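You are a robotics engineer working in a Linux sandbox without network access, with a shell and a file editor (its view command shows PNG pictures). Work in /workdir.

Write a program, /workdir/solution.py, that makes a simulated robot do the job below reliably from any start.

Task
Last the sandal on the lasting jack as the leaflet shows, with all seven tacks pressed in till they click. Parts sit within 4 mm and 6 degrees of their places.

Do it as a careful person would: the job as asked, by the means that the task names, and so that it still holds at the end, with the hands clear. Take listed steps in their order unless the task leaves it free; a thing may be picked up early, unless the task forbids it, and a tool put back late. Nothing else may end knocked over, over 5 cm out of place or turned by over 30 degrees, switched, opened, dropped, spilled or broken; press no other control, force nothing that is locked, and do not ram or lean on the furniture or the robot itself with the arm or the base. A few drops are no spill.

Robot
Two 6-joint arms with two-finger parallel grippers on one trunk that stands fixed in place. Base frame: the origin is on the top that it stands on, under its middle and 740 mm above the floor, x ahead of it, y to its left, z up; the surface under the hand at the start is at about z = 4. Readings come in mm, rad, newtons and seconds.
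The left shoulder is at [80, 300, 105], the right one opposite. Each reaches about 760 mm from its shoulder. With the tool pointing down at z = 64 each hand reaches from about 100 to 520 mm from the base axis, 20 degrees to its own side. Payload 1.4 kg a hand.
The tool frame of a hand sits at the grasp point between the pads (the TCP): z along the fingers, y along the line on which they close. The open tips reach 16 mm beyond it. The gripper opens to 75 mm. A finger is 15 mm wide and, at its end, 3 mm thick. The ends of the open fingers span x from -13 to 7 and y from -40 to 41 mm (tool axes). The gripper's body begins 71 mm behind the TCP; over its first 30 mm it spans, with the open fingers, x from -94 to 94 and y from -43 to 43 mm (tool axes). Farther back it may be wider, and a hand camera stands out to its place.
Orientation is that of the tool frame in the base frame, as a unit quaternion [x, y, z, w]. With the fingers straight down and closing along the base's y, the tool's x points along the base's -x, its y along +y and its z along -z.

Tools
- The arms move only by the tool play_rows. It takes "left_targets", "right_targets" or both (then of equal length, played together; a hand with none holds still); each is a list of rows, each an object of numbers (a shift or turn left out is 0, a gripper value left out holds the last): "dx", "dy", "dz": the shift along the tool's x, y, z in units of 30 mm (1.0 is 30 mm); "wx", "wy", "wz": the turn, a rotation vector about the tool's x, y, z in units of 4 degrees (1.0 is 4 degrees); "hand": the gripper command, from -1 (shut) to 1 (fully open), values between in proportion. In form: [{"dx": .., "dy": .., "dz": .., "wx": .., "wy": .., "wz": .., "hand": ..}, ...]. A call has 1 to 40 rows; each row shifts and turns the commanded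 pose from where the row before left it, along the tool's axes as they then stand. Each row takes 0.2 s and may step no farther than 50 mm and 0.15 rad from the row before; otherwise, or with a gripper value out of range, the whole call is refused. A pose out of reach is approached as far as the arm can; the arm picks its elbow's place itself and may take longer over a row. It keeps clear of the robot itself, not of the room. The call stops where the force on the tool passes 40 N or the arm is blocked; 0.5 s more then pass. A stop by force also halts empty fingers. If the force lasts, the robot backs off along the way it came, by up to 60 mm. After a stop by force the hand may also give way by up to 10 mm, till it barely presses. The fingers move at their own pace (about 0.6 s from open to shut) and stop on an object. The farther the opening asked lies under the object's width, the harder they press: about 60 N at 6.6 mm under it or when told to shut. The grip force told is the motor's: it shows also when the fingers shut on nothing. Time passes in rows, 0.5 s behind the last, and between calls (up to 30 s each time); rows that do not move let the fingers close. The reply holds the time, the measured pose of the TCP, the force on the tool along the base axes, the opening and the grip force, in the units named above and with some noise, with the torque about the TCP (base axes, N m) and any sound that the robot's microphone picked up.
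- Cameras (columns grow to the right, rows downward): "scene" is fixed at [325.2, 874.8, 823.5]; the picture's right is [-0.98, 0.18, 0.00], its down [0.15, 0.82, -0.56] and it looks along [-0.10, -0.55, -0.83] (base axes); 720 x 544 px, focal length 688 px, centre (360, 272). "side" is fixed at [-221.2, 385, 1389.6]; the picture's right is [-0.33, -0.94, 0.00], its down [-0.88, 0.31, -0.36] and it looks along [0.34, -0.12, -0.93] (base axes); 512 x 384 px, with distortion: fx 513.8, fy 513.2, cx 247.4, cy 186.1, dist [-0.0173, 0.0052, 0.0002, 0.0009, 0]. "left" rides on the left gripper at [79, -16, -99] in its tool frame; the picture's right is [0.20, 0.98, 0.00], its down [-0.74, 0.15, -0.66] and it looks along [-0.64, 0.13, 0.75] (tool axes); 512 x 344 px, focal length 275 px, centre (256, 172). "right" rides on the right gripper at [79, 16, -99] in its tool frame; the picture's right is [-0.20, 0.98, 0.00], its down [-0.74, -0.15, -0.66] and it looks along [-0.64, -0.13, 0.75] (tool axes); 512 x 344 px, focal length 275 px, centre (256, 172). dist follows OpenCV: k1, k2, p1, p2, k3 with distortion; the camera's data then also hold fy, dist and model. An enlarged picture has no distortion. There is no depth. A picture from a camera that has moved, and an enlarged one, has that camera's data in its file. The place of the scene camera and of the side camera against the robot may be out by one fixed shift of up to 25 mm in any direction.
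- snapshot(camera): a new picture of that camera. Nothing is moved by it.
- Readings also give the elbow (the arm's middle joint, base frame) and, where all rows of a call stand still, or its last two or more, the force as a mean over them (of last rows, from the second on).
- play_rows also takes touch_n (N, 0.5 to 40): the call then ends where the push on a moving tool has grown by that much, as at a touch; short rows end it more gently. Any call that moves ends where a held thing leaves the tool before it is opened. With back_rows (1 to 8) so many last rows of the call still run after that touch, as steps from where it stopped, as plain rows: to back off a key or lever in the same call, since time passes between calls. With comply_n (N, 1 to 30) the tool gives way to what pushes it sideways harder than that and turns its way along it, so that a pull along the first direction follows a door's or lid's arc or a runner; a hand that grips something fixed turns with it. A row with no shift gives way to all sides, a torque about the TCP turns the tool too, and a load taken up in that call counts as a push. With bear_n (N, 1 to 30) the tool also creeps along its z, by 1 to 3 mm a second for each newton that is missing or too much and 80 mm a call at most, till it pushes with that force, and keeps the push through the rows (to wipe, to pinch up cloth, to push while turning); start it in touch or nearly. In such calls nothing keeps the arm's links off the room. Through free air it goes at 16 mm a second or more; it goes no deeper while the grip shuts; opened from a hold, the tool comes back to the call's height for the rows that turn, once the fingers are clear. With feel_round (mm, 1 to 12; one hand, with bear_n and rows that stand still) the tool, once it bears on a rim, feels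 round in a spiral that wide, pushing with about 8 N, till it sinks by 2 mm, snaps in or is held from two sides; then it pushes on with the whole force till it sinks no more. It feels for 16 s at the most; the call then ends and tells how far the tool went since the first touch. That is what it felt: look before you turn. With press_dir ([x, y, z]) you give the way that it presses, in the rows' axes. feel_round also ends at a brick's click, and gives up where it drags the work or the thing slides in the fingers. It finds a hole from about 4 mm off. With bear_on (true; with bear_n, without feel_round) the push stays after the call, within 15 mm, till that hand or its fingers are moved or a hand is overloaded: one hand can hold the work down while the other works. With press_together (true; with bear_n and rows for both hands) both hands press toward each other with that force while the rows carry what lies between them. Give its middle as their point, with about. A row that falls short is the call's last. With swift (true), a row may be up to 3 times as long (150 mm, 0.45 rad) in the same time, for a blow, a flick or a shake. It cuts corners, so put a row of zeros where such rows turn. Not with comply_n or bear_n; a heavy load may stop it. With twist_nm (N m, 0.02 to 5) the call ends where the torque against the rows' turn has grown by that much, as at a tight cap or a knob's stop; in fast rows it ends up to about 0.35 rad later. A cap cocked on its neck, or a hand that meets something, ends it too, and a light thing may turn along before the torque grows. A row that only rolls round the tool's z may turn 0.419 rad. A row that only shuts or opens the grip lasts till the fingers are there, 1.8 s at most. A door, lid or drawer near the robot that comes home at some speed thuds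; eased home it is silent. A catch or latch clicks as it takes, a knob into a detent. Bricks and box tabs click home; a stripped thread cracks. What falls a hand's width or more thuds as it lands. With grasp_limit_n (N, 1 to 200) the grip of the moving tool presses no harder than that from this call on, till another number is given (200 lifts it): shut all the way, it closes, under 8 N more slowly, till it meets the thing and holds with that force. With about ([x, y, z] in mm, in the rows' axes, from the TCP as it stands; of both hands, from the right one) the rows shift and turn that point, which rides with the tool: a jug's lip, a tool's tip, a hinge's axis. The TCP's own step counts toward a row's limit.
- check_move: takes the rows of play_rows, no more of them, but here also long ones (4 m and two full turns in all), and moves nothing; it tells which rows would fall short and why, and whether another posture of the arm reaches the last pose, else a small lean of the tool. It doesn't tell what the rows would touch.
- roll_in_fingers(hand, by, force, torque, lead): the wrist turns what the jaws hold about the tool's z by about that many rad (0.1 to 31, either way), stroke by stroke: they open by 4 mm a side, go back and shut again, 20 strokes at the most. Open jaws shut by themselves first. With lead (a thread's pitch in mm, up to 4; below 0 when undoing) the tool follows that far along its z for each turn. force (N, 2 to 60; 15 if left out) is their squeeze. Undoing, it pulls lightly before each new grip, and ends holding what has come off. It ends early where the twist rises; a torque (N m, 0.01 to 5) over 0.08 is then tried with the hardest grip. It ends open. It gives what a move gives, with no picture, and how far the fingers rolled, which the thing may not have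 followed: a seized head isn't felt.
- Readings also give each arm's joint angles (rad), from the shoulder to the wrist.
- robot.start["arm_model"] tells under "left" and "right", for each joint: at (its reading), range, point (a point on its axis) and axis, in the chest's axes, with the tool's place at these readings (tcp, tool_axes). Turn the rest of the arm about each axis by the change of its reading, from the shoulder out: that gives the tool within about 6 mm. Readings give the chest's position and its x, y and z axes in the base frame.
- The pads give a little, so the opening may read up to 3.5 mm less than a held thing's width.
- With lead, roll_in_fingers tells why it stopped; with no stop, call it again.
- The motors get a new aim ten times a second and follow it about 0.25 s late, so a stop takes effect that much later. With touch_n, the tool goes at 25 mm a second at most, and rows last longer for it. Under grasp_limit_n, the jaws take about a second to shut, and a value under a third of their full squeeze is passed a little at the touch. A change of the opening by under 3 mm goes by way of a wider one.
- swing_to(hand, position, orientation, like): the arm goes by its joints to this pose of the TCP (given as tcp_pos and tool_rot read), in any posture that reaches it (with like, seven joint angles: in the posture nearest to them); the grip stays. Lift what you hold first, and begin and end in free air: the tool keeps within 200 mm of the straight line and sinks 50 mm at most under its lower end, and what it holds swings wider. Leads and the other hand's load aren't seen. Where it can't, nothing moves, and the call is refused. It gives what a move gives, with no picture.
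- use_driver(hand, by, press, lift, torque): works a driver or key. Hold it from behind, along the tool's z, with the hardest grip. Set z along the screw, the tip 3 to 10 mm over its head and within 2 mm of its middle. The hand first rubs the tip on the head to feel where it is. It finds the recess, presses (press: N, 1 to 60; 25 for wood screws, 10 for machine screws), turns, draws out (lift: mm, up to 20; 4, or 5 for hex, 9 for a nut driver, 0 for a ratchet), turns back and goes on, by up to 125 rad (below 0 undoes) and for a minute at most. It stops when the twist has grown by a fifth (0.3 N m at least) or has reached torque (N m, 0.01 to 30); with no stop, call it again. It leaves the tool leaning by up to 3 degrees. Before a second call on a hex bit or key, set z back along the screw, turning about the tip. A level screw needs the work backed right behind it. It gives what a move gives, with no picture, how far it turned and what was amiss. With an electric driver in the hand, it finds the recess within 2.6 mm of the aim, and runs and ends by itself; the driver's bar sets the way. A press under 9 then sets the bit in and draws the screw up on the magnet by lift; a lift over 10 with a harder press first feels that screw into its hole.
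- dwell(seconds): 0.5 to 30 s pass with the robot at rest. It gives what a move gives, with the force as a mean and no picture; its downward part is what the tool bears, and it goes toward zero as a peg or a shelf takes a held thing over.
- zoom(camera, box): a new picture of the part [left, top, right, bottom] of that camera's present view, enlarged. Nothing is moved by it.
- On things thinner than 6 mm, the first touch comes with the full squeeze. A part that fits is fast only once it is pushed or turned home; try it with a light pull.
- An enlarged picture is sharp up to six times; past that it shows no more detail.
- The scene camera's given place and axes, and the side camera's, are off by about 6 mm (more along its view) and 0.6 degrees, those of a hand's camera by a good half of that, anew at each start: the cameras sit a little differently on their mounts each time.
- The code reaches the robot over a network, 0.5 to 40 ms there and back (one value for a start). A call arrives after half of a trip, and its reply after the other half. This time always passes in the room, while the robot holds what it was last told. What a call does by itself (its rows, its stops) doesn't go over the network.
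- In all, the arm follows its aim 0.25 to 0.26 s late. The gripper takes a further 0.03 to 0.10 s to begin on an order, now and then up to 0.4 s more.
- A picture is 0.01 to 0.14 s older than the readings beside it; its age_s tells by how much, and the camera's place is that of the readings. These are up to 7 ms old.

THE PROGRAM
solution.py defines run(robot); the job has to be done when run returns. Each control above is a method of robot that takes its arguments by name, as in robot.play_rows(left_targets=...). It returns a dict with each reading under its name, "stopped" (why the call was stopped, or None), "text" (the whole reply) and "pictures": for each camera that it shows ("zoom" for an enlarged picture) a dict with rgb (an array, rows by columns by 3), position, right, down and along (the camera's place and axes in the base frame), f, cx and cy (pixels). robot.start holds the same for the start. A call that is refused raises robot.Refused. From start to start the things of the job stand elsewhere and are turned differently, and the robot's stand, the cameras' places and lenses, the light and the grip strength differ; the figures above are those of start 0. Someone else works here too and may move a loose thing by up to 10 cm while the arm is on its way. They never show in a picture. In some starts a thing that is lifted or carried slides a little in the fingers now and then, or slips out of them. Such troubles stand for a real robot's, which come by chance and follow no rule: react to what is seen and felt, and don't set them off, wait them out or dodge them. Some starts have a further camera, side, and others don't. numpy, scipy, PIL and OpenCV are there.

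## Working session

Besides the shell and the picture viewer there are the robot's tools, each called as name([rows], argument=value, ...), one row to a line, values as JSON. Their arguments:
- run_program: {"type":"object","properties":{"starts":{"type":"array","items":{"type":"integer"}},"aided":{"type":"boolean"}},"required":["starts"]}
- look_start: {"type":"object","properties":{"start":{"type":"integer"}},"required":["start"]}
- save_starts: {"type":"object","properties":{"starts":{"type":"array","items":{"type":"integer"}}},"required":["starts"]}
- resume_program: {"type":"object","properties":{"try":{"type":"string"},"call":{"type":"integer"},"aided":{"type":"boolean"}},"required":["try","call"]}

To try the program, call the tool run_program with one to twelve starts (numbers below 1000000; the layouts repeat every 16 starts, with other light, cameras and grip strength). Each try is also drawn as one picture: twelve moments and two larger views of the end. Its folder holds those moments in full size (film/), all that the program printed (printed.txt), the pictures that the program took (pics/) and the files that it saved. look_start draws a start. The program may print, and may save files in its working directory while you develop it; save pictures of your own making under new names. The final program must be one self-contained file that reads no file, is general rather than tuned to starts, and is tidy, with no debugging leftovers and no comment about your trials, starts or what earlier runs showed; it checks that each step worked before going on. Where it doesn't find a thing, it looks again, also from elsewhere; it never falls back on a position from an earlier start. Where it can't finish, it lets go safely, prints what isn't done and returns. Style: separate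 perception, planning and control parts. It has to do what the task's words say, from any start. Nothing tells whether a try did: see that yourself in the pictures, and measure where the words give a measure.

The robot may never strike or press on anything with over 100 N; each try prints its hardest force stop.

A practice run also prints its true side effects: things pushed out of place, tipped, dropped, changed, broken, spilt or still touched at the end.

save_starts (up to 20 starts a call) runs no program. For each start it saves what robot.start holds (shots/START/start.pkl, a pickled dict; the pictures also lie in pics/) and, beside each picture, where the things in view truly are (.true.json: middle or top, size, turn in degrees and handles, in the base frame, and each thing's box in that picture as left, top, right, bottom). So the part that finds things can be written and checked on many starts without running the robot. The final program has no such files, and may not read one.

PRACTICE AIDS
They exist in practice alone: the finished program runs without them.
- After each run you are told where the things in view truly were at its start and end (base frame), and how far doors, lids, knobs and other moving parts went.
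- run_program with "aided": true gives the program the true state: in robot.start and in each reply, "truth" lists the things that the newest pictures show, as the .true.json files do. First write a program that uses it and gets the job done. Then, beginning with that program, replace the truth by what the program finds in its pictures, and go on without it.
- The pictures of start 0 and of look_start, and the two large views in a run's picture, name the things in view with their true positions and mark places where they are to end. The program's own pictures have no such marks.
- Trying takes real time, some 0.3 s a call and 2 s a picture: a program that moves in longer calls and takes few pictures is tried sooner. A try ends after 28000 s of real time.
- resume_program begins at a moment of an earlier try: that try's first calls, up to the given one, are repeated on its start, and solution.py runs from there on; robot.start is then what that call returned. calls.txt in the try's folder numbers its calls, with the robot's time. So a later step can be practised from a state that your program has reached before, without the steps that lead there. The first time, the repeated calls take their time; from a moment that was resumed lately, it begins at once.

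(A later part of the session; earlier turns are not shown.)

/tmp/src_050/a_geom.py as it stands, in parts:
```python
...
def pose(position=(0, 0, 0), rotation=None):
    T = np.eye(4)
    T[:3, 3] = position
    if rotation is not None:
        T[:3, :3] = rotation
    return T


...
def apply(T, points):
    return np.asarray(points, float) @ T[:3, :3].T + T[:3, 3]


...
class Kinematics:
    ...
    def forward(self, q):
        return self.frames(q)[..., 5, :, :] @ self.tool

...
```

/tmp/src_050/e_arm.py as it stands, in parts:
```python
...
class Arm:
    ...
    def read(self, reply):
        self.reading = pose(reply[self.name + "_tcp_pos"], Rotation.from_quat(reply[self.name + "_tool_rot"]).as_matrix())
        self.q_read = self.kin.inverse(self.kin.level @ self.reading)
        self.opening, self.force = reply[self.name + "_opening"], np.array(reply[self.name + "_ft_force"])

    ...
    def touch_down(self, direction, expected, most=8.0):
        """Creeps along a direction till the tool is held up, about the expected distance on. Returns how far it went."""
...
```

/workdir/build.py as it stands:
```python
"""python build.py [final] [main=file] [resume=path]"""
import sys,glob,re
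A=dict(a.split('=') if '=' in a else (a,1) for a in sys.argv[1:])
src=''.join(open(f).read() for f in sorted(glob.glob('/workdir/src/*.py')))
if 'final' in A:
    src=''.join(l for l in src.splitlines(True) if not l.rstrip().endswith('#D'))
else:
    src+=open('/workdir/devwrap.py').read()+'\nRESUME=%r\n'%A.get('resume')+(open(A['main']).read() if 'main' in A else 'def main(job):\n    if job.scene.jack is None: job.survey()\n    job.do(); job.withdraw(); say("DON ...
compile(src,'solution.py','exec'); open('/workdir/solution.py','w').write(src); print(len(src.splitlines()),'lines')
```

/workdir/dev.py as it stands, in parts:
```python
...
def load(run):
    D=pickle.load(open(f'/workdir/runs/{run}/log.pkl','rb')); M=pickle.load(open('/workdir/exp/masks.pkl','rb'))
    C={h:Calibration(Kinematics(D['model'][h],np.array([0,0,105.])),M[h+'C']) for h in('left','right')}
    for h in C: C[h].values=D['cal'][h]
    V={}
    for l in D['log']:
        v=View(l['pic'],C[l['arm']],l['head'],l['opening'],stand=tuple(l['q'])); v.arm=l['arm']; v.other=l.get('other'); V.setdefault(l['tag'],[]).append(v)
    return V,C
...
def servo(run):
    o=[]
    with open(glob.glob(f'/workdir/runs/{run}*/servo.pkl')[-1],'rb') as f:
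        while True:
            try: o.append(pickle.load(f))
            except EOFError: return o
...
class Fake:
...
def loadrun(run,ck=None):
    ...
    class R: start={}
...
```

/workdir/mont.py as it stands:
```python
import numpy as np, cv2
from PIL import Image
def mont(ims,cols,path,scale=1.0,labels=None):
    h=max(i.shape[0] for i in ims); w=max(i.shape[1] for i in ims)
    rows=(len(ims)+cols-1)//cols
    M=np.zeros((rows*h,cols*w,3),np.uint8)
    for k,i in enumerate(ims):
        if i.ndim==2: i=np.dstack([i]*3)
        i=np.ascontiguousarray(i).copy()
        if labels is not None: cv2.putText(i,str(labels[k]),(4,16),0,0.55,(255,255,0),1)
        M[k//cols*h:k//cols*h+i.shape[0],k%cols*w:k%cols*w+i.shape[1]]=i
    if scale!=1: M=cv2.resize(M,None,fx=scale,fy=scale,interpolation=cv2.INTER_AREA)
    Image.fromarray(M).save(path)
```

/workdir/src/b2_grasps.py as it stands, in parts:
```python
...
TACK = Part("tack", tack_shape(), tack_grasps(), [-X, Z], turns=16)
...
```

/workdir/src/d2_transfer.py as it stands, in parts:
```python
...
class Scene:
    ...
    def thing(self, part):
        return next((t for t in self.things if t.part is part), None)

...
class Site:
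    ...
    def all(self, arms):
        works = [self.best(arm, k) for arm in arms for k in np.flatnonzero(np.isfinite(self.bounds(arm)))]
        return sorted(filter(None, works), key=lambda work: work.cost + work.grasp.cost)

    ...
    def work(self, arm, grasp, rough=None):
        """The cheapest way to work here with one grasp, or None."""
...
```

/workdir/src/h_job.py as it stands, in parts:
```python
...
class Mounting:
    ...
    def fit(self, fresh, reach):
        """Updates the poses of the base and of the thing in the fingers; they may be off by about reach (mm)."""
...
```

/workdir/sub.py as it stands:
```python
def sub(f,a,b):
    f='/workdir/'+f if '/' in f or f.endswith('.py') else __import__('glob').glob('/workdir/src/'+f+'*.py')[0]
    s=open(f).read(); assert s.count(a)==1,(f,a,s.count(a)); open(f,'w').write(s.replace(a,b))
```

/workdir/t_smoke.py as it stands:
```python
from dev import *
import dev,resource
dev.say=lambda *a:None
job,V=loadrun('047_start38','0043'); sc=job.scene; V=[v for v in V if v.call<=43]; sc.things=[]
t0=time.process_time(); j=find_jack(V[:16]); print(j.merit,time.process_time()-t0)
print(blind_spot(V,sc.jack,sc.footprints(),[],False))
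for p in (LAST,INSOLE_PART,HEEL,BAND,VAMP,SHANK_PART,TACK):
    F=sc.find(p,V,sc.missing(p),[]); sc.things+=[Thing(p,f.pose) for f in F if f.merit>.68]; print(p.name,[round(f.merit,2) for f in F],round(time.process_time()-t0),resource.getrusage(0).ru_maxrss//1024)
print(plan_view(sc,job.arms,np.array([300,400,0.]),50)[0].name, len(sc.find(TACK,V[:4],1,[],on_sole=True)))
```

```bash
cd /workdir && python - <<'E'
import re,glob,collections,numpy as np
S=collections.defaultdict(list)
for f in sorted(glob.glob('runs/04[7-9]_*/log.txt')+glob.glob('runs/05*/log.txt')):
    L=open(f).read().splitlines()
    for i,l in enumerate(L):
        m=re.search(r'refit ([a-z ]+) ([\d.]+) ([\d.]+) \[(.*?)\]',l)
        if m:
            nxt=next((x.split('|')[1].strip()[:50] for x in L[i+1:i+40] if re.search('shut|TROUBLE|PICK|STEP|refit',x)),'')
            S[m[1]].append((float(m[2]),float(m[3]),f[5:16],l.split('|')[0].split()[0],m[4],nxt))
for p,v in S.items():
    a=np.array([x[0] for x in v])
    print(p,len(v),np.histogram(a,[0,.3,.45,.55,.65,.75,.85,1.01])[0])
    for x in v:
        if .45<=x[0]<.66: print('    ',x)
E
```

```text
toe band 95 [ 1  0  0  0  3  5 86]
last 76 [ 0  0  2  0  5 12 57]
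     (0.52, 0.61, '050_start53', '104', ' 5.5 -1.9  1. ', 'refit last 0.49 1.08 [ 0.1 -0.3  2.2] [ 0.2 -3.6  ')
     (0.49, 1.08, '050_start53', '106', ' 0.1 -0.3  2.2', 'shut last 40.1 55.7 for 55.9 [ 3.2 -6.  -5.6] [ 1.')
tack 504 [ 11   2   0   1   8 139 343]
     (0.65, 2.0, '050_start56', '88', ' 1.2 -0.2 -0.3', 'shut tack 10.3 54.1 for 11.9 [-0.6 -0.6  0.1] [-0.')
     (0.57, 0.63, '050_start58', '800', '0.5 1.9 0.2', 'refit tack 0.68 1.23 [ 1.7 -1.1 -3.2] [-2.3 -2.7  ')
shank 78 [ 4  1  4  1  1  3 64]
     (0.54, 0.27, '049_start35', '685', ' 6.2 -1.4 -0.2', 'PICK shank left width 16.0 open 40.0 cost 0.95+0.4')
     (0.51, 0.13, '049_start35', '728', ' 6.  -0.8  0.7', 'TROUBLE the shank is not where it was')
     (0.49, 1.0, '050_start58', '230', '-1.1  1.8 -9.1', 'PICK insole left width 53.3 open 75.0 cost 0.00+0.')
     (0.61, 0.79, '050_start58', '271', '-0.5 -0.9 -4.2', 'refit shank 0.47 1.78 [ 0.9 -1.2 -1.7] [-1.8 -0.7 ')
     (0.47, 1.78, '050_start58', '273', ' 0.9 -1.2 -1.7', 'shut shank 0.0 16.0 for 16.0 [ 0.5  2.2 -1.9] [-0.')
insole 35 [ 1  0  0  4  6  6 18]
     (0.6, 0.94, '047_start45', '194', '0.2 2.8 1.4', 'shut insole 53.5 21.0 for 52.7 [ 1.5 -0.7  0.7] [ ')
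     (0.6, 1.42, '049_start35', '163', '0.3 1.7 0.7', 'shut insole 52.9 25.5 for 52.7 [-0.6 -0.4  0.5] [ ')
     (0.6, 1.35, '049_start36', '189', '0.4 2.7 0.7', 'shut insole 53.3 21.2 for 52.7 [-0.1  0.4 -0.4] [-')
     (0.62, 0.99, '049_start45', '209', '-0.1  2.7  0.7', 'shut insole 53.1 21.1 for 52.7 [-1.2  1.6 -0.6] [ ')
vamp strap 105 [ 1  0  0  0  4 22 78]
     (0.65, 0.77, '050_start59', '243', '-5.2  5.3  1.7', 'refit vamp strap 0.86 1.79 [ 6.5 -3.5 -3.3] [ 1.4 ')
heel piece 40 [ 0  0  0  0  0  2 38]
```

```bash
cd /workdir && grep -n "class Thing" -A32 src/d*.py | cut -d- -f2- | cut -c1-170; python - <<'E'
from sub import sub
sub('g_', """        leaning = all(abs(np.dot(rest[2, :3], thing.pose[2, :3])) < 0.995 for rest in thing.part.rests) and thing.part is not TACK
        tilt = 0.06 if leaning else 0.015
""", """        tilt = 0.06 if thing.leaning else 0.015
""")
sub('g_', "if fit.support < 0.45 or fit.seen < min(", "if fit.support < 0.55 or fit.seen < min(")
sub('g_', "arm.touch_down(work.direction, 2.5)", "arm.touch_down(work.direction, 2.5, 2.5 if thing.leaning or thing.lowest > 6 else 8)")
E
```

```text
src/d2_transfer.py:7:class Thing:
8-    def __init__(self, part, T, placed=False):
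9-        self.part, self.pose, self.placed = part, T, placed
10-        self.missed = []    # the poses of the grasps that have failed on it
11-        self.asides = self.fetches = 0      # how often it was to be set aside, and to be fetched
12-
13-    @property
14-    def middle(self):
15-        return self.part.middle(self.pose)
16-
17-    @property
18-    def lowest(self):
19-        return apply(self.pose, self.part.corners)[:, 2].min()
20-
21-    @property
22-    def cloud(self):
23-        return apply(self.pose, self.part.cloud)
24-
25-    @property
26-    def light(self):
27-        """Whether a finger may brush it."""
28-        return not self.placed and self.part is not LAST
29-
30-    def lies_on(self, other):
31-        """Whether it lies on a larger thing, or leans on it."""
32-        points, under = self.cloud[::3], other.cloud
33-        away, nearest = cKDTree(under).query(points, distance_upper_bound=4)
34-        near = np.isfinite(away)
35-        raised = self.middle[2] > other.lowest or self.part in (VAMP, BAND)
36-        return self.part.radius < other.part.radius and raised and near.any() and (points[near, 2] - under[nearest[near], 2]).max() > 0
37-
38-
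39-def tack_place(hole):
```

```bash
cd /workdir && python - <<'E'
from sub import sub
sub('d2', '''    @property
    def cloud(self):
        return apply(self.pose, self.part.cloud)
''', '''    @property
    def leaning(self):
        return self.part is not TACK and all(abs(np.dot(rest[2, :3], self.pose[2, :3])) < 0.995 for rest in self.part.rests)

    @property
    def cloud(self):
        return apply(self.pose, self.part.cloud)
''')
E
python t_smoke.py 2>&1 | tail -5; ls runs/050_start59/ck | tail -12 | tr '\n' ' '; python build.py resume=/workdir/runs/050_start59/ck/0686.pkl; grep "STEP\|TROUBLE\|TRUE" runs/050_start59/log.txt | tail -32 | head -12 | cut -c1-260
```

```text
toe band [np.float64(0.99)] 9 296
vamp strap [np.float64(0.84)] 15 305
shank [np.float64(0.84)] 16 305
tack [np.float64(1.02), np.float64(1.02), np.float64(1.01), np.float64(0.99), np.float64(0.95), np.float64(0.83), np.float64(0.82)] 19 305
left 1
0682.pkl 0686.pkl 0694.pkl 0702.pkl 0710.pkl 0718.pkl 0726.pkl 0734.pkl 0742.pkl 0750.pkl 0758.pkl 0759.pkl 3586 lines
 662 1041s cpu178| STEP heel piece None 2
 682 1088s cpu187| TRUE last(277 -28 103 -91/0) inso(278 -27 137 -91/0) shan(277 -1 140 90/0) stra(278 -55 114 -91/1) band(276 -100 122 -92/1) tack(253 -100 139 104/0) tack(301 -100 139 100/0) tack(304 -55 139 171/0) tack(250 -55 139 160/0)
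 682 1088s cpu187| STEP heel piece None 2
 686 1102s cpu192| TROUBLE no hand can get at the heel piece
 686 1102s cpu192| TRUE last(277 -28 103 -91/0) inso(278 -27 137 -91/0) shan(277 -1 140 90/0) stra(278 -55 114 -91/1) band(276 -100 122 -92/1) tack(253 -100 139 104/0) tack(301 -100 139 100/0) tack(304 -55 139 171/0) tack(250 -55 139 160/0)
 690 1111s cpu193| STEP heel piece None 3
 694 1121s cpu199| TROUBLE no hand can get at the heel piece
 694 1121s cpu199| TRUE last(277 -28 103 -91/0) inso(278 -27 137 -91/0) shan(277 -1 140 90/0) stra(278 -55 114 -91/1) band(276 -100 122 -92/1) tack(253 -100 139 104/0) tack(301 -100 139 100/0) tack(304 -55 139 171/0) tack(250 -55 139 160/0)
 698 1129s cpu200| STEP heel piece None 4
 702 1140s cpu206| TROUBLE no hand can get at the heel piece
 702 1140s cpu206| TRUE last(277 -28 103 -91/0) inso(278 -27 137 -91/0) shan(277 -1 140 90/0) stra(278 -55 114 -91/1) band(276 -100 122 -92/1) tack(253 -100 139 104/0) tack(301 -100 139 100/0) tack(304 -55 139 171/0) tack(250 -55 139 160/0)
 706 1147s cpu207| STEP heel piece None 5
```

resume_program(try="050_start59", call=686, aided=true)

```text
start 59: the program ran to its end; ended at 1637 s after 313 calls; force stops 2, the hardest at 47 N; side effects: none; picture: runs/051_start59/film.png
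truly, at the start (base frame, mm): flat-soled last middle [372.0, 384.0, 27.0], turned 74.0 degrees; punched insole middle [415.0, -154.0, 15.0], turned -85.0 degrees; short shank middle [388.0, 162.0, 14.0], turned -33.0 degrees; pink vamp strap middle [361.0, -77.0, 18.0], turned -2.0 degrees; glitter toe band middle [123.0, -21.0, 16.0], turned -52.0 degrees; gold heel piece middle [159.0, 226.0, 14.0], turned -6.0 degrees; lasting tack middle [235.0, -77.0, 6.0], turned 22.0 degrees; lasting tack middle [311.0, -175.0, 6.0], turned -68.0 degrees; lasting tack middle [392.0, 4.0, 6.0], turned 23.0 degrees; lasting tack middle [445.0, 51.0, 6.0], turned -151.0 degrees; lasting tack middle [523.0, -10.0, 6.0], turned 175.0 degrees; lasting tack middle [511.0, 145.0, 6.0], turned -13.0 degrees; lasting tack middle [181.0, -110.0, 6.0], turned -142.0 degrees; jewel stud middle [438.0, -394.0, 22.0], turned 0.0 degrees; bent shank middle [258.0, -372.0, 35.0], turned 0.0 degrees; tall silver strap middle [470.0, -462.0, 34.0], turned 0.0 degrees
truly, at the end (base frame, mm): flat-soled last middle [278.0, -28.0, 103.0], turned -90.0 degrees; punched insole middle [277.0, -28.0, 137.0], turned -90.0 degrees; short shank middle [278.0, -1.0, 140.0], turned 90.0 degrees; pink vamp strap middle [277.0, -57.0, 114.0], turned -87.0 degrees; glitter toe band middle [277.0, -95.0, 122.0], turned -87.0 degrees; gold heel piece middle [278.0, 63.0, 126.0], turned -90.0 degrees; lasting tack middle [447.0, -50.0, 6.0], turned 21.0 degrees; lasting tack middle [262.0, 51.0, 140.0], turned 72.0 degrees; lasting tack middle [305.0, -55.0, 140.0], turned 179.0 degrees; lasting tack middle [493.0, 79.0, 6.0], turned 29.0 degrees; lasting tack middle [277.0, -126.0, 137.0], turned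 119.0 degrees; lasting tack middle [294.0, 51.0, 140.0], turned 13.0 degrees; lasting tack middle [194.0, -105.0, 6.0], turned 1.0 degrees; tall silver strap middle [470.0, -462.0, 34.0], turned 0.0 degrees; padded heel pin middle [498.0, -546.0, 33.0], turned 0.0 degrees; left footbed middle [311.0, -454.0, 33.0], turned 0.0 degrees
DONE
```

```bash
cd /workdir && grep -h "STEP\|TROUBLE\|TEXT\|LAY\|ASIDE\|HAND\|PICK\|RAKE\|LOST\|TRUE\|examined\|audit" runs/051_start59/log.txt | cut -c1-250 | head -70
```

```text
 686    0s cpu  1| STEP heel piece None 0
 686    0s cpu  3| PICK heel piece left width 3.6 open 27.6 cost 0.00+1.48 [-0.33 -0.29 -0.9 ]
 693 1093s cpu  5|   examined heel piece [ 75. -31.  16.] [ 58. -18.  23.] 0.16 -0.32
 693 1093s cpu  5| TROUBLE the heel piece is not where it was
 693 1093s cpu  5| TRUE last(277 -28 103 -91/0) inso(278 -27 137 -91/0) shan(278 0 140 89/0) stra(278 -56 114 -90/1) band(276 -99 122 -92/1) tack(304 -55 139 177/0)
 697 1101s cpu  6|   audit 0.68 [ 0.3 -0.5  0.7] [-0.8  0.5  0. ] [-0.8 -0.7  2.1] [-0.3  0.6 -0.5]
 697 1101s cpu  6|   audit shank 0.57 (0.7988232735967725, 0.19590197854411784)
 697 1101s cpu  6| STEP heel piece None 1
 699 1108s cpu  6| TEXT ['stopped in row 11 (right hand): the force on the tool passed its limit at 47 N (the readings are from after the stop); the commanded pose is now the measured one']
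 699 1108s cpu  6| TROUBLE the right arm was stopped: stopped in row 11 (right hand): the force on the tool passed its limit at 47 N (the readings are from after the stop); the commanded pose is now the measured one
 699 1108s cpu  6| TRUE last(277 -28 103 -91/0) inso(277 -27 137 -91/0) shan(278 0 140 89/0) stra(276 -57 114 -87/1) band(277 -95 122 -87/2) tack(304 -55 140 179/1)
 703 1115s cpu  7|   audit 0.69 [ 1.   0.1 -1.4] [ 0.  -0.4 -0.3] [ 0.3 -0.9  0.9] [-0.1  0.3 -0.6]
 703 1115s cpu  7|   audit shank 0.5 (0.6358831487971396, 1.0107703089338465)
 703 1115s cpu  7| STEP heel piece None 1
 727 1191s cpu 24|   examined heel piece [306. 214.  32.] [305. 216.  33.] 0.91 0.82
 727 1191s cpu 24| TRUE last(277 -28 103 -91/0) inso(277 -27 137 -91/0) shan(278 0 140 89/0) stra(276 -57 114 -87/1) band(277 -95 122 -87/2) tack(304 -55 140 179/1)
 727 1191s cpu 24| STEP heel piece None 1
 727 1191s cpu 24| PICK heel piece left width 3.7 open 27.7 cost 0.00+1.50 [ 0.35  0.24 -0.9 ]
 735 1203s cpu 25| HAND OVER heel piece [309.85 -20.25 279.94]
 774 1253s cpu 30| TRUE last(277 -28 103 -91/0) inso(277 -28 137 -91/0) shan(278 -1 140 89/0) stra(276 -57 114 -87/1) band(277 -95 122 -87/1) piec(279 63 126 -91/0) tack(304 -55 140 179/1)
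 774 1253s cpu 30| STEP heel piece (34, -16) 0
 775 1259s cpu 30| PICK tack left width 11.9 open 35.9 cost 0.19+1.25 [ 0.26 -0.5  -0.83]
 781 1271s cpu 31|   examined tack [449.  37.   6.] [441.  30.   7.] 0.04 -0.58
 781 1271s cpu 31| TROUBLE the tack is not where it was
 781 1271s cpu 31| TRUE last(277 -28 103 -91/0) inso(277 -28 137 -91/0) shan(278 -1 140 89/0) stra(276 -57 114 -87/1) band(277 -95 122 -87/1) piec(279 63 126 -91/0) tack(304 -55 140 179/1)
 785 1278s cpu 31|   audit 0.61 [-0.4 -0.3  0.1] [ 3.5  0.3 -0.3] [-0.7 -0.6  0.9] [ 0.3  0.4 -0.6]
 785 1278s cpu 32|   audit shank 0.6 (0.7784372631130543, 0.3942770150072388)
 785 1278s cpu 32|   audit heel piece 0.8 (0.428901534593526, 0.9390953813814962)
 785 1278s cpu 32| STEP heel piece (34, -16) 1
 802 1317s cpu 33| TRUE last(277 -28 103 -91/0) inso(277 -28 137 -91/0) shan(278 -1 140 89/0) stra(276 -57 114 -87/1) band(277 -95 122 -87/1) piec(279 63 126 -91/0) tack(304 -55 140 179/1)
 802 1317s cpu 33| STEP heel piece (34, -16) 1
 802 1317s cpu 34| PICK tack left width 11.9 open 35.9 cost 0.69+1.61 [-0. -0. -1.]
 804 1323s cpu 34| PICK tack left width 11.9 open 23.9 cost 1.25+2.01 [-0.03 -0.   -1.  ]
 851 1373s cpu 41| TEXT ['heard: snap']
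 856 1377s cpu 41| TRUE last(278 -28 103 -90/0) inso(278 -28 137 -90/0) shan(278 -1 140 90/0) stra(277 -57 114 -87/1) band(278 -96 122 -87/1) piec(278 63 126 -90/0) tack(262 51 140 73/0) tack(305 -55 140 180/0)
 856 1377s cpu 41| STEP heel piece (34, 16) 0
 857 1384s cpu 44| PICK tack left width 26.0 open 50.0 cost 0.24+2.62 [ 0.41 -0.08 -0.91]
 868 1400s cpu 45| LAY tack [526.03 247.72   5.93]
 877 1411s cpu 45| PICK tack left width 11.9 open 35.9 cost 0.41+0.90 [ 0.16  0.33 -0.93]
 902 1446s cpu 49| TEXT ['heard: snap']
 907 1450s cpu 50| TRUE last(278 -28 103 -90/0) inso(278 -28 137 -90/0) shan(278 -1 140 90/0) stra(277 -57 114 -87/1) band(278 -95 122 -87/1) piec(278 63 126 -90/0) tack(262 51 140 72/0) tack(305 -55 140 180/0) tack(294 51 140 13/1)
 907 1450s cpu 50| STEP heel piece (210, 0) 0
 908 1457s cpu 52| PICK tack right width 11.9 open 35.9 cost 0.18+0.22 [ 0.05  0.67 -0.74]
 919 1470s cpu 53| LAY tack [155.9  -62.42   5.93]
 926 1484s cpu 55| PICK tack right width 11.9 open 35.9 cost 0.78+0.90 [ 0.06 -0.34 -0.94]
 939 1507s cpu 62| TROUBLE the place for the tack is not where it was
 939 1507s cpu 62| TRUE last(278 -28 103 -90/0) inso(278 -28 137 -90/0) shan(278 -1 140 90/0) stra(277 -57 114 -87/1) band(278 -95 122 -87/1) piec(278 63 126 -90/0) tack(262 51 140 72/0) tack(305 -55 140 180/0) tack(294 51 140 13/1)
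 945 1521s cpu 63|   audit 0.61 [-2.2 -1.4  0.1] [-0.  -0.4  0. ] [-1.1 -0.1  0.6] [-0.2 -0.2 -0.3]
 945 1521s cpu 64|   audit shank 0.57 (1.1229318785044315, 0.41841287788805026)
 945 1521s cpu 64| STEP heel piece (210, 0) 1
 976 1586s cpu 97| TEXT ['heard: snap']
 981 1590s cpu106| TRUE last(278 -28 103 -90/0) inso(277 -28 137 -90/0) shan(278 -1 140 90/0) stra(276 -57 114 -87/1) band(277 -95 122 -87/1) piec(278 63 126 -90/0) tack(262 51 140 72/0) tack(304 -55 140 179/0) tack(277 -126 137 119/0) tack(294 51 14
 981 1590s cpu106| STEP heel piece (210, 0) 2
 998 1633s cpu110|   audit 0.71 [ 0.9 -1.9 -2.5] [ 1.5 -0.6  0.7] [1.1 0.6 1.1] [ 0.3  0.5 -0.5]
 998 1633s cpu110|   audit shank 0.51 (0.8225956332011979, 0.7869482449392784)
 998 1633s cpu110| TRUE last(278 -28 103 -90/0) inso(277 -28 137 -90/0) shan(278 -1 140 90/0) stra(277 -57 114 -87/1) band(277 -95 122 -87/1) piec(278 63 126 -90/0) tack(262 51 140 72/0) tack(305 -55 140 179/0) tack(277 -126 137 119/0) tack(294 51 14
```

View /workdir/runs/051_start59/film.png

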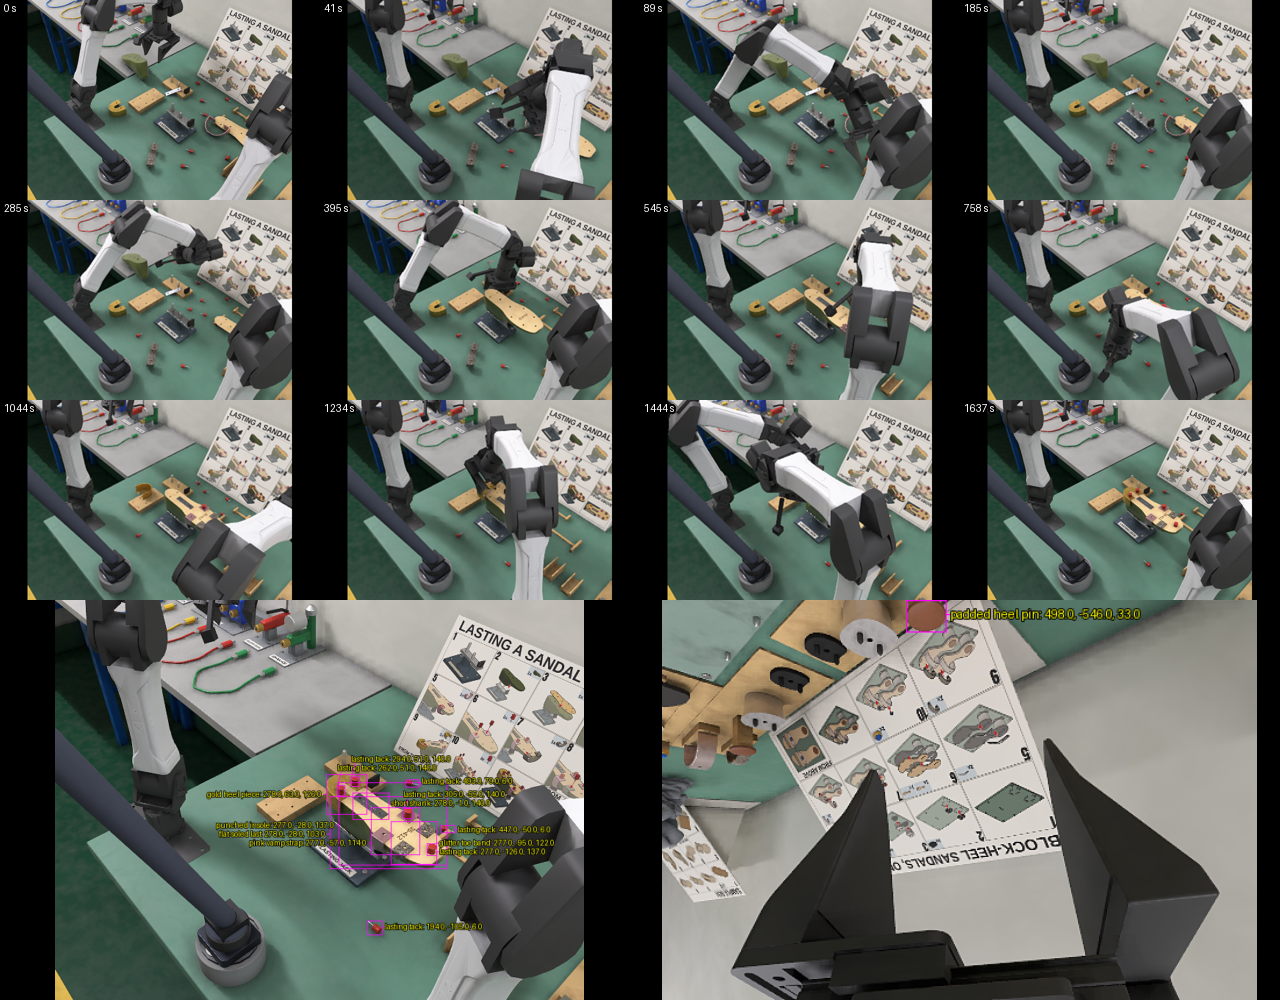

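```bash
cd /workdir && ./seg 051_start59 686 703 | cut -c1-200 | head -60; grep -n "stopped\|blocked\|short" runs/051_start59/calls.txt | head; sed -n 690,705p runs/051_start59/calls.txt | cut -c1-200
```

```text
 686| STEP heel piece None 0
 686| verdict [241.9 68.3]
 686| PICK heel piece left width 3.6 open 27.6 cost 0.00+1.48 [-0.33 -0.29 -0.9]
 689| refit heel piece 0.05 0.9 [0.9 -0.6 -0.5] [-1.2 -3.1 0.6] [-0.1 -0.2 -12.4]
 693| examined heel piece [75 -31 16] [58 -18 23] 0.16 -0.32
 693| TROUBLE the heel piece is not where it was
 693| TRUE last(277 -28 103 -91/0) inso(278 -27 137 -91/0) shan(278 0 140 89/0) stra(278 -56 114 -90/1) band(276 -99 122 -92/1) tack(304 -55 139 177/0)
 697| audit 0.68 [0.3 -0.5 0.7] [-0.8 0.5 0] [-0.8 -0.7 2.1] [-0.3 0.6 -0.5]
 697| inspected 0.67 1.78 | 0.79 1.97 w0.78 [85.5 0.4 3.8] [-2.4 0.7 0.3]
 697| audit shank 0.57 (0.79, 0.19)
 697| STEP heel piece None 1
 697| blind spot [192 277 2] 0.96
 699| TEXT ['stopped in row 11 (right hand): the force on the tool passed its limit at 47 N (the readings are from after the stop); the commanded pose is now the measured
 699| TROUBLE the right arm was stopped: stopped in row 11 (right hand): the force on the tool passed its limit at 47 N (the readings are from after the stop); the comman
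 699| TRUE last(277 -28 103 -91/0) inso(277 -27 137 -91/0) shan(278 0 140 89/0) stra(276 -57 114 -87/1) band(277 -95 122 -87/2) tack(304 -55 140 179/1)
 703| audit 0.69 [1 0.1 -1.4] [0 -0.4 -0.3] [0.3 -0.9 0.9] [-0.1 0.3 -0.6]
 703| inspected 0.66 1.52 | 0.91 2.00 w0.88 [86.1 0.5 4.7] [-0.8 -0.4 -0.3]
 703| audit shank 0.5 (0.63, 1.01)
 703| STEP heel piece None 1
 703| blind spot [192 277 2] 0.96
690 1086.3 s play_rows
691 1086.3 s zoom
692 1092.8 s play_rows
693 1092.8 s zoom
694 1097.2 s play_rows
695 1097.2 s zoom
696 1101.0 s play_rows
697 1101.1 s zoom
698 1105.3 s play_rows
699 1108.1 s play_rows
700 1113.0 s play_rows
701 1113.0 s zoom
702 1114.8 s play_rows
703 1114.8 s zoom
704 1118.4 s play_rows
705 1118.4 s snapshot
```

```bash
cd /workdir && ls runs/051_start59 runs/051_start59/ck | head -40 | tr '\n' ' '; cat devwrap.py | head -90; cat src/d1_room.py
```

```text
runs/051_start59: calls.txt ck film film.png log.txt o pics printed.txt servo.pkl solution.py views.pkl  runs/051_start59/ck: 0693.pkl 0699.pkl 0727.pkl 0751.pkl 0774.pkl 0781.pkl 0802.pkl 0813.pkl 0856.pkl 0887.pkl 0907.pkl 0935.pkl 0939.pkl 0945.pkl 0981.pkl 0998.pkl 0999.pkl 
# ---------------- development wrapper ----------------
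import resource, pickle, time, os, sys, json, traceback
np.set_printoptions(suppress=True, precision=2, linewidth=200)
_LOG = open('log.txt', 'w'); _T0 = time.time(); _STATE = dict(calls=0, sim=0.0, views=[], n=0)
np.set_printoptions(legacy='1.25')
def say(*a):
    print('%4d %4.0fs cpu%3.0f|' % (_STATE['calls'], _STATE['sim'], time.process_time()), *a, file=_LOG, flush=True)
class _Proxy:
    def __init__(s, robot): s.r = robot; s.start = robot.start; s.Refused = robot.Refused
    def __getattr__(s, name):
        def call(**kw):
            _STATE['calls'] += 1
            r = getattr(s.r, name)(**kw); _STATE['sim'] = r.get('time', _STATE['sim']); _STATE['reply'] = r
            if r.get('truth'):
                _STATE['truth'] = r['truth']
            odd = [l for l in r['text'].split('\n') if not l.startswith(('time', 'left_', 'right_', 'chest', 'stops so far')) and 'joints allow' not in l] if name == 'play_rows' else []
            if odd: say('TEXT', odd)
            return r
        return call
def keep_view(arm, v):
    v.call = _STATE['calls']; v.truth = _STATE.get('truth')
    rec = dict(call=v.call, arm=arm.name, f=v.f, centre=v.centre, told=v.told, heading=v.heading, opening=v.hand.opening, stand=v.stand, bstand=v.beside and v.beside.stand, beside=v.beside and (v.beside.name, v.beside.tool, v.beside.opening, (arm.partner.held.part.name, arm.partner.in_hand) if arm.partner.held else None), truth=v.truth,
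               load=(arm.held.part.name, arm.in_hand) if arm.held else None, png=cv2.imencode('.jpg', v.rgb, [1, 97, cv2.IMWRITE_JPEG_SAMPLING_FACTOR, 0x111111])[1].tobytes())
    with open('views.pkl', 'ab') as f: pickle.dump(rec, f)
def keep_servo(d):
    with open('servo.pkl', 'ab') as f: pickle.dump(dict(d, call=_STATE['calls']), f)
def draw(tag, v, items):
    im = (255 * (v.rgb / 255.) ** 0.8).astype(np.uint8); cols = [(255, 0, 255), (0, 255, 255), (255, 255, 0), (255, 128, 0)]
    for k, (m, T) in enumerate(items):
        for p in np.round(Outline(m, T, v, spacing=4).pixels).astype(int): im[p[1], p[0]] = cols[k % 4]
    os.makedirs('o', exist_ok=True); _STATE['n'] += 1
    cv2.imwrite('o/%04d_%s.jpg' % (v.call, tag.replace(' ', '_')), im[..., ::-1], [1, 92])
def dpose(A, B):
    D = inv(A) @ B
    return '%s %s' % (np.round(D[:3, 3], 1), np.round(rotvec(D) / DEG, 1))
def checkpoint(job, tag):
    S = dict(tag=tag, calls=_STATE['calls'], jack=job.scene.jack, model=job.robot.start['arm_model'], chest=job.robot.start['chest position'],
             things=[(t.part.name, {k: v for k, v in vars(t).items() if k != 'part'}) for t in job.scene.things],
             job={k: v for k, v in vars(job).items() if k not in ('robot', 'arms', 'scene', 'views', 'tries', 'sought')}, arms=[])
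    for a in job.arms:
        d = {k: v for k, v in vars(a).items() if k not in ('robot', 'kin', 'calibration', 'held', 'lens', 'partner')}
        d['grasp'] = a.grasp and tuple(a.grasp)
        d.update(hue=a.calibration.bench_hue, klevel=a.kin.level, values=a.calibration.values, told_mount=a.calibration.told_mount, held=job.scene.things.index(a.held) if a.held else None,
                 lens={k: v for k, v in a.lens.items() if k != 'rgb'})
        S['arms'].append(d)
    os.makedirs('ck', exist_ok=True); pickle.dump(S, open('ck/%04d.pkl' % _STATE['calls'], 'wb')); say('CHECKPOINT', tag, resource.getrusage(0).ru_maxrss // 1024, 'MB')
    tr = _STATE.get('truth') or []; tr = tr.get('things', []) if isinstance(tr, dict) else tr
    if tr and tag == 'after step': say('TRUE', ' '.join('%s(%d %d %d %d/%d)' % (t['name'].split()[-1][:4], *t['centre'], t.get('yaw', 0), t.get('tilt', 0)) for t in tr if 'centre' in t and 85 < t['centre'][2] < 170 and abs(t['centre'][0] - job.scene.jack[0, 3]) < 70 and 'leaflet' not in t['name']))
def restore(robot, S):
    robot.start = dict(robot.start, arm_model=S['model'], pictures={a['name']: dict(a['lens'], rgb=np.zeros((344, 512, 3), np.uint8)) for a in S['arms']})
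    robot.start['chest position'] = S['chest']
    for a in S['arms']:
        robot.start.update({a['name'] + '_tcp_pos': a['reading'][:3, 3], a['name'] + '_tool_rot': Rotation.from_matrix(a['reading'][:3, :3]).as_quat(), a['name'] + '_opening': a['opening'], a['name'] + '_ft_force': a['force']})
    job = Job(robot); job.scene.jack = S['jack']; vars(job).update({k: v for k, v in S['job'].items() if k not in ('tries', 'sought')})
    for name, d in S['things']:
        t = Thing(next(p for p in PARTS if p.name == name), d['pose']); vars(t).update(d); job.scene.things.append(t)
    for a, d in zip(job.arms, S['arms']):
        d = dict(d); a.calibration.bench_hue = d.pop('hue', None); a.kin.level = d.pop('klevel', np.eye(4)); a.calibration.values = d.pop('values'); a.calibration.told_mount = d.pop('told_mount'); h = d.pop('held'); d.pop('lens')
        d['grasp'] = d.get('grasp') and Grasp(*d['grasp'])
        vars(a).update(d); a.held = None if h is None else job.scene.things[h]
    _STATE['calls'] = S['calls']
    return job
def run(robot):
    robot = _Proxy(robot); _STATE['truth'] = _STATE['truth0'] = robot.start.get('truth')
    job = restore(robot, pickle.load(open(RESUME, 'rb'))) if RESUME else Job(robot)
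    try:
        main(job)
    except Trouble as t:
        say('GAVE UP',t); print('GAVE UP',t); checkpoint(job, 'gave up'); job.withdraw()
    except BaseException:
        say(traceback.format_exc()); print(traceback.format_exc()[-300:])
    checkpoint(job, 'end'); say('real', time.time() - _T0)

def report(job):
    for t in job.scene.things: say('   THING', t.part.name, t.middle.round(), 'tilt', round(math.degrees(math.acos(np.clip(t.pose[2, 2], -1, 1)))), 'placed' * bool(t.placed))


# ======================================================================
# Planning: the room around the arms, and routes through it
# ======================================================================

AMPLE = 20.0        # more room than this is not told apart
LEAST_MARGIN = 0.04
PARK = np.array([-0.5, 0.1, 1.4, 1.0, 1.57, 0])
CHANCE = np.random.default_rng(0)


def hand_balls(side):
    """Balls (x, y, z, radius) that fill the hand behind its fingers; the camera is on this side of the tool's y."""
    slab = [(x, y, -80, 21) for x in (-76, -44, -12) for y in (-28, 0, 28)]
    camera = [(85, 16 * side, -105, 20), (58, 12 * side, -114, 10), (36, 8 * side, -121, 10), (12, 4 * side, -128, 10)]
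    motor = [(-76, 0, -104, 22), (-44, 0, -122, 38), (-44, 0, -160, 40)]
    return np.array(slab + camera + motor, float)


FINGER_BALLS = np.array([(-5, 0, -4, 24), (-14, 0, -45, 40), (-64, 0, -56, 42)], float)
LINK_SHARES = np.array([        # of the shoulder, the elbow, the forearm's end, the wrist's motor and the wrist
    [0.85, 0.15, 0, 0, 0], [0.7, 0.3, 0, 0, 0], [0.55, 0.45, 0, 0, 0], [0.4, 0.6, 0, 0, 0], [0.2, 0.8, 0, 0, 0],
    [0, 1, 0, 0, 0], [0, 0.8, 0.2, 0, 0], [0, 0.6, 0.4, 0, 0], [0, 0.4, 0.6, 0, 0], [0, 0.2, 0.8, 0, 0],
    [0, 0, 1, 0, 0], [0, 0, 0, 1.25, -0.25]])
LINK_RADII = np.array([42, 42, 42, 44, 50, 56, 60, 54, 46, 42, 44, 42], float)


class Obstacles:
    """Points on the surfaces that a hand must keep clear of, each with the room to leave around it."""

    def __init__(self, clouds, floor=0.0):
        clouds = list(clouds) + [(np.full((1, 3), 1e4), 0)]
        self.points = np.concatenate([points for points, _ in clouds]).astype(np.float32)
        self.slack = np.concatenate([np.full(len(points), slack) for points, slack in clouds] + [[0.0]])
        self.most_slack = max(slack for _, slack in clouds)
        self.tree, self.floor = cKDTree(self.points, balanced_tree=False, compact_nodes=False), floor

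    def eased(self, by):
        """The same obstacles with less room to leave around them."""
        eased = copy.copy(self)
        eased.slack, eased.most_slack, eased.floor = self.slack - by, self.most_slack - by, self.floor - by
        return eased

    def ball_room(self, centres, radii):
        distance, index = self.tree.query(centres, distance_upper_bound=np.max(radii) + AMPLE + self.most_slack, eps=0.03)
        return np.minimum(np.minimum(distance - self.slack[index], centres[..., 2] - self.floor) - radii, AMPLE)

    def finger_room(self, tool, opening):
        points = (self.points - tool[:3, 3].astype(np.float32)) @ tool[:3, :3].astype(np.float32)
        x, off, z = points[:, 0], np.abs(points[:, 1]) - opening / 2, points[:, 2]
        near = np.flatnonzero((np.abs(z + 30) < 68) & (np.abs(off - 14) < 38) & (np.abs(x + 40) < 72))
        if not len(near):
            return AMPLE
        x, off, z = x[near], off[near], z[near]
        rear, front, inner, outer = (np.interp(-z, -FINGER_SECTIONS[:, 0], FINGER_SECTIONS[:, k]) for k in (1, 2, 3, 4))
        beyond = np.maximum.reduce([z - FINGERTIP, -76 - z, 0.76 * (rear - x), x - front, inner - off, off - outer])
        return min((beyond - self.slack[near] - 0.015 * np.maximum(FINGERTIP - z, 0)).min(), AMPLE)

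    def hand_room(self, tools, opening, balls):
        """The room (mm) around a hand at each of these tool poses."""
        room = np.minimum(self.ball_room(carried(tools, balls[:, :3]), balls[:, 3] + 3).min(1),
                          tip_height(tools, opening) - self.floor)
        near = self.ball_room(carried(tools, FINGER_BALLS[:, :3]), FINGER_BALLS[:, 3] + opening / 2).min(1) < 14
        for n in np.flatnonzero(near):
            room[n] = min(room[n], self.finger_room(tools[n], opening))
        return room


def tip_height(tools, opening):
    """How high the fingers' lowest point is; what lies far behind the tips counts as a little lower."""
    up = tools[..., 2, :]
    heights = up[..., [0, 2]] @ FINGER_CORNERS[:, [0, 2]].T - 0.015 * (FINGERTIP - FINGER_CORNERS[:, 2])
    return (heights - np.abs(up[..., 1:2]) * (FINGER_CORNERS[:, 1] + np.asarray(opening)[..., None] / 2)).min(-1) + up[..., 3]


GUARDED_BALLS = np.array([(0, -2, 10, 11), (0, 2, 10, 11), (-60, 0, -45, 35), (0, 0, -85, 47), (80, 0, -85, 16),
                          (-80, -40, -80, 16), (-80, 40, -80, 16), (-44, 0, -130, 32)], float)


def guarded_room(kin, q, opening):
    """About how far (mm) a hand is from where the robot holds it off the arms' feet, the trunk and its own upper arm."""
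    def off_rod(a, b):
        share = np.clip(((balls - a) * (b - a)).sum(-1) / ((b - a) ** 2).sum(-1), 0, 1)
        return np.linalg.norm(balls - a - share[..., None] * (b - a), axis=-1)

    joints, _, tools = kin.joint_lines(q)
    balls = GUARDED_BALLS[:, :3].copy()
    balls[:2, 1] += [-opening / 2, opening / 2]
    balls = carried(tools, balls)
    rooms = [off_rod(joints[..., 1:2, :], joints[..., 2:3, :]) - 27, off_rod(0 * Z, 40 * Z) - 45]
    for foot in (kin.base * [1, 1, 0], kin.base * [1, -1, 0]):
        rooms += [off_rod(foot, foot + 105 * Z) - 57, off_rod(foot - 68 * Y, foot + 68 * Y) - 59]
    return (np.min(rooms, 0) - GUARDED_BALLS[:, 3]).min(-1)


def link_balls(arm, q):
    joints, _, tools = arm.kin.joint_lines(q)
    wrist = carried(tools, arm.kin.wrist_in_tool[None])
    return LINK_SHARES @ np.concatenate([joints[..., 1:5, :], wrist], -2), tools, wrist[..., 0, :]


def posture_room(arm, q, opening, obstacles, load=None):
    """The room (mm) around an arm, its hand and its load (points in the tool frame) in each posture."""
    links, tools, wrist = link_balls(arm, q)
    outer = np.r_[arm.balls[:13], FINGER_BALLS + [0, 0, 0, opening / 4]]
    rooms = [obstacles.hand_room(tools, opening, arm.balls),
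             obstacles.ball_room(links[:, 3:], LINK_RADII[3:] + 6).min(1),
             np.linalg.norm((wrist - arm.kin.base)[:, :2], axis=1) - 60]
    if load is not None:
        rooms.append(obstacles.ball_room(carried(tools, load), 2.0).min(1))
        outer = np.r_[outer, np.c_[load[::6], np.full(len(load[::6]), 12)]]
    apart = np.linalg.norm(carried(tools, outer[:, :3])[:, :, None] - links[:, None, :11], axis=3)
    rooms.append((apart - outer[:, 3:] - LINK_RADII[:11]).min((1, 2)) + 6)
    return np.min(rooms, 0)


@functools.lru_cache(16)
def finger_cloud(opening):
    return fingers(opening).surface(4)


def ball_cloud(centres, radii):
    index = np.arange(70) + 0.5
    height, angle = 1 - index / 35, index * 2.39996
    sphere = np.c_[np.sqrt(1 - height ** 2)[:, None] * np.c_[np.cos(angle), np.sin(angle)], height]
    return (centres[:, None] + radii[:, None, None] * sphere).reshape(-1, 3)


def hand_clouds(arm, tool, opening):
    return [(apply(tool, finger_cloud(2 * round(opening / 2))), 4.5),
            (ball_cloud(apply(tool, arm.balls[:, :3]), arm.balls[:, 3]), 7.0)]


def arm_clouds(arm, q, opening):
    links, tool, _ = link_balls(arm, q)
    return hand_clouds(arm, tool, opening) + [(ball_cloud(links, LINK_RADII), 12.0)]


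@functools.lru_cache(1)
def furniture_clouds():
    return [(JACK.surface(3.5), 1.5), (STAND.surface(5), 2.5), (joined([box(*rack) for rack in RACKS]).surface(6), 3.5),
            (LEAFLET.surface(18), 9.0), (NEXT_KIT.surface(9), 5.0),
            (joined([box(*block) for block in NEIGHBOURS]).surface(28), 14.0)]


def robot_shape(arms):
    """The arms' feet and the trunk."""
    feet = [box([x - 38, x + 38], [y - 102, y + 102], [0, 4]) + turned(x, y, [(0, 42), (130, 42)])
            for x, y, _ in (arm.kin.base for arm in arms)]
    return joined(feet + [turned(0, 0, [(0, 54), (90, 54), (120, 26)] + [(z, 26) for z in range(200, 760, 110)])])


def joint_span(a, b):
    """About how far (mm) the hand travels between two postures."""
    return np.linalg.norm((a - b) * [450, 420, 380, 240, 220, 130], axis=-1)


def plan_route(arm, goal, opening, obstacles, load=None):
    """Postures that lead to the goal in straight joint moves, or None."""
    start = arm.q

    def room(q):
        return posture_room(arm, q, opening, obstacles, load)

    ends = room(np.array([start, goal]))

    def clear(q):
        need = np.minimum(ends[0] + 0.08 * joint_span(q, start), ends[1] + 0.08 * joint_span(q, goal))
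        return room(q) >= np.minimum(need, 13) - 1.5

    @functools.lru_cache(None)
    def passable(i, j):
        q = np.linspace(nodes[i], nodes[j], int(joint_span(nodes[i], nodes[j]) / 13) + 3)[1:-1]
        return all(clear(part).all() for part in (q[::4], np.delete(q, slice(None, None, 4), 0)) if len(part))

    nodes = np.array([start, goal])
    if passable(0, 1):
        return [goal]
    tools = arm.kin.forward(nodes)
    backed = [shifted(T, way * by) for T in tools for way in (Z, -T[:3, 2]) for by in (25, 60, 120, 200)]
    fresh = np.r_[arm.kin.inverse(np.array(backed)), [[q[0], -0.05, 1.3, 0.95, 1.57, q[5]] for q in nodes]]
    for count, spread in ((30, 0.25), (60, 0.5), (120, 0.8)):
        between = start + CHANCE.uniform(0, 1, (count, 1)) * (goal - start) + CHANCE.normal(0, spread, (count, 6))
        fresh = np.r_[fresh, between + [0, -0.2, -0.1, 0, 0, 0]]
        fresh = fresh[arm.margin(fresh) > LEAST_MARGIN]
        nodes, fresh = np.r_[nodes, fresh[clear(fresh)] if len(fresh) else fresh], fresh[:0]
        costs = joint_span(nodes[:, None], nodes) + 80
        for _ in range(2 * count):
            before = dijkstra(costs, indices=0, return_predecessors=True)[1]
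            if before[1] < 0:
                break
            path = [1]
            while path[0] != 0:
                path.insert(0, before[path[0]])
            blocked = next((edge for edge in zip(path, path[1:]) if not passable(*sorted(edge))), None)
            if blocked is None:
                return list(nodes[path[1:]])
            costs[blocked], costs[blocked[::-1]] = 0, 0
    return None
```

```bash
cd /workdir && python - <<'E'
import pickle,numpy as np
import dev
from dev import *
np.set_printoptions(suppress=True,precision=2,linewidth=200)
f=open('runs/051_start59/servo.pkl','rb'); R=[]
while True:
    try: R.append(pickle.load(f))
    except EOFError: break
job,V=loadrun('051_start59','0693')
for r in R:
    if r['call']<=702:
        a=[x for x in job.arms if x.name==r['arm']][0]
        print(r['call'],r['arm'],len(r['commands']),'before',r['before'],'old',r['old'],'->',r['after'], a.kin.forward(r['before'])[:3,3].round(), a.kin.forward(r['after'])[:3,3].round(), 'cmd-after',(r['commands'][-1]-r['after']).round(3))
E
```

```text
688 left 6 before [ 1.29  0.22  1.51  1.36  1.39 -0.93] old [ 1.31  0.22  1.51  1.36  1.4  -0.93] -> [ 1.36  0.2   1.84  0.9   1.15 -1.03] [148.  -0. 137.] [ 97. -44.  65.] cmd-after [-0.01 -0.06 -0.01  0.06  0.01 -0.  ]
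690 left 7 before [ 1.36  0.2   1.84  0.9   1.15 -1.03] old [ 1.36  0.16  1.83  0.94  1.16 -1.03] -> [ 1.38  0.11  1.69  1.2   1.53 -0.66] [ 97. -44.  65.] [135.   9. 124.] cmd-after [-0.   -0.03 -0.02  0.04  0.01  0.01]
692 left 29 before [ 1.38  0.11  1.69  1.2   1.53 -0.66] old [ 1.38  0.08  1.67  1.23  1.55 -0.65] -> [1.03 0.13 1.76 1.34 1.09 1.48] [135.   9. 124.] [106.  -3. 145.] cmd-after [-0.01 -0.02 -0.02  0.04 -0.   -0.  ]
694 left 11 before [1.03 0.13 1.76 1.34 1.09 1.48] old [1.01 0.11 1.73 1.38 1.09 1.48] -> [ 0.48 -0.17  1.52  1.28  1.12  1.89] [106.  -3. 145.] [281.  58. 308.] cmd-after [-0.03  0.   -0.06  0.05 -0.01 -0.02]
696 left 16 before [ 0.48 -0.17  1.52  1.28  1.12  1.89] old [ 0.45 -0.17  1.48  1.32  1.11  1.87] -> [ 0.64 -0.15  1.55  1.21  1.08  0.41] [281.  58. 308.] [227.  56. 262.] cmd-after [-0.02  0.   -0.04  0.04 -0.01 -0.01]
698 left 15 before [ 0.64 -0.15  1.55  1.21  1.08  0.41] old [ 0.61 -0.15  1.52  1.25  1.07  0.4 ] -> [-0.53  0.06  1.42  1.05  1.57 -0.05] [227.  56. 262.] [379. 493. 234.] cmd-after [-0.03  0.02 -0.04  0.03 -0.01 -0.02]
700 right 21 before [ 0.87 -0.36  2.46 -0.14  1.99  0.52] old [ 0.87 -0.35  2.44 -0.13  1.98  0.51] -> [ 0.38 -0.13  1.47  1.35  1.15  1.87] [333. -47. 161.] [305. -83. 302.] cmd-after [ 0.04  0.02 -0.06  0.03  0.07  0.04]
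702 right 6 before [ 0.38 -0.13  1.47  1.35  1.15  1.87] old [ 0.38 -0.11  1.45  1.37  1.14  1.87] -> [ 0.65 -0.42  1.77  1.38  1.24  1.77] [305. -83. 302.] [183. -84. 263.] cmd-after [-0.01  0.   -0.    0.01 -0.   -0.02]
```

```bash
cd /workdir && python build.py && rm -rf /tmp/src_052 && cp -r src /tmp/src_052
```

```text
3586 lines
```

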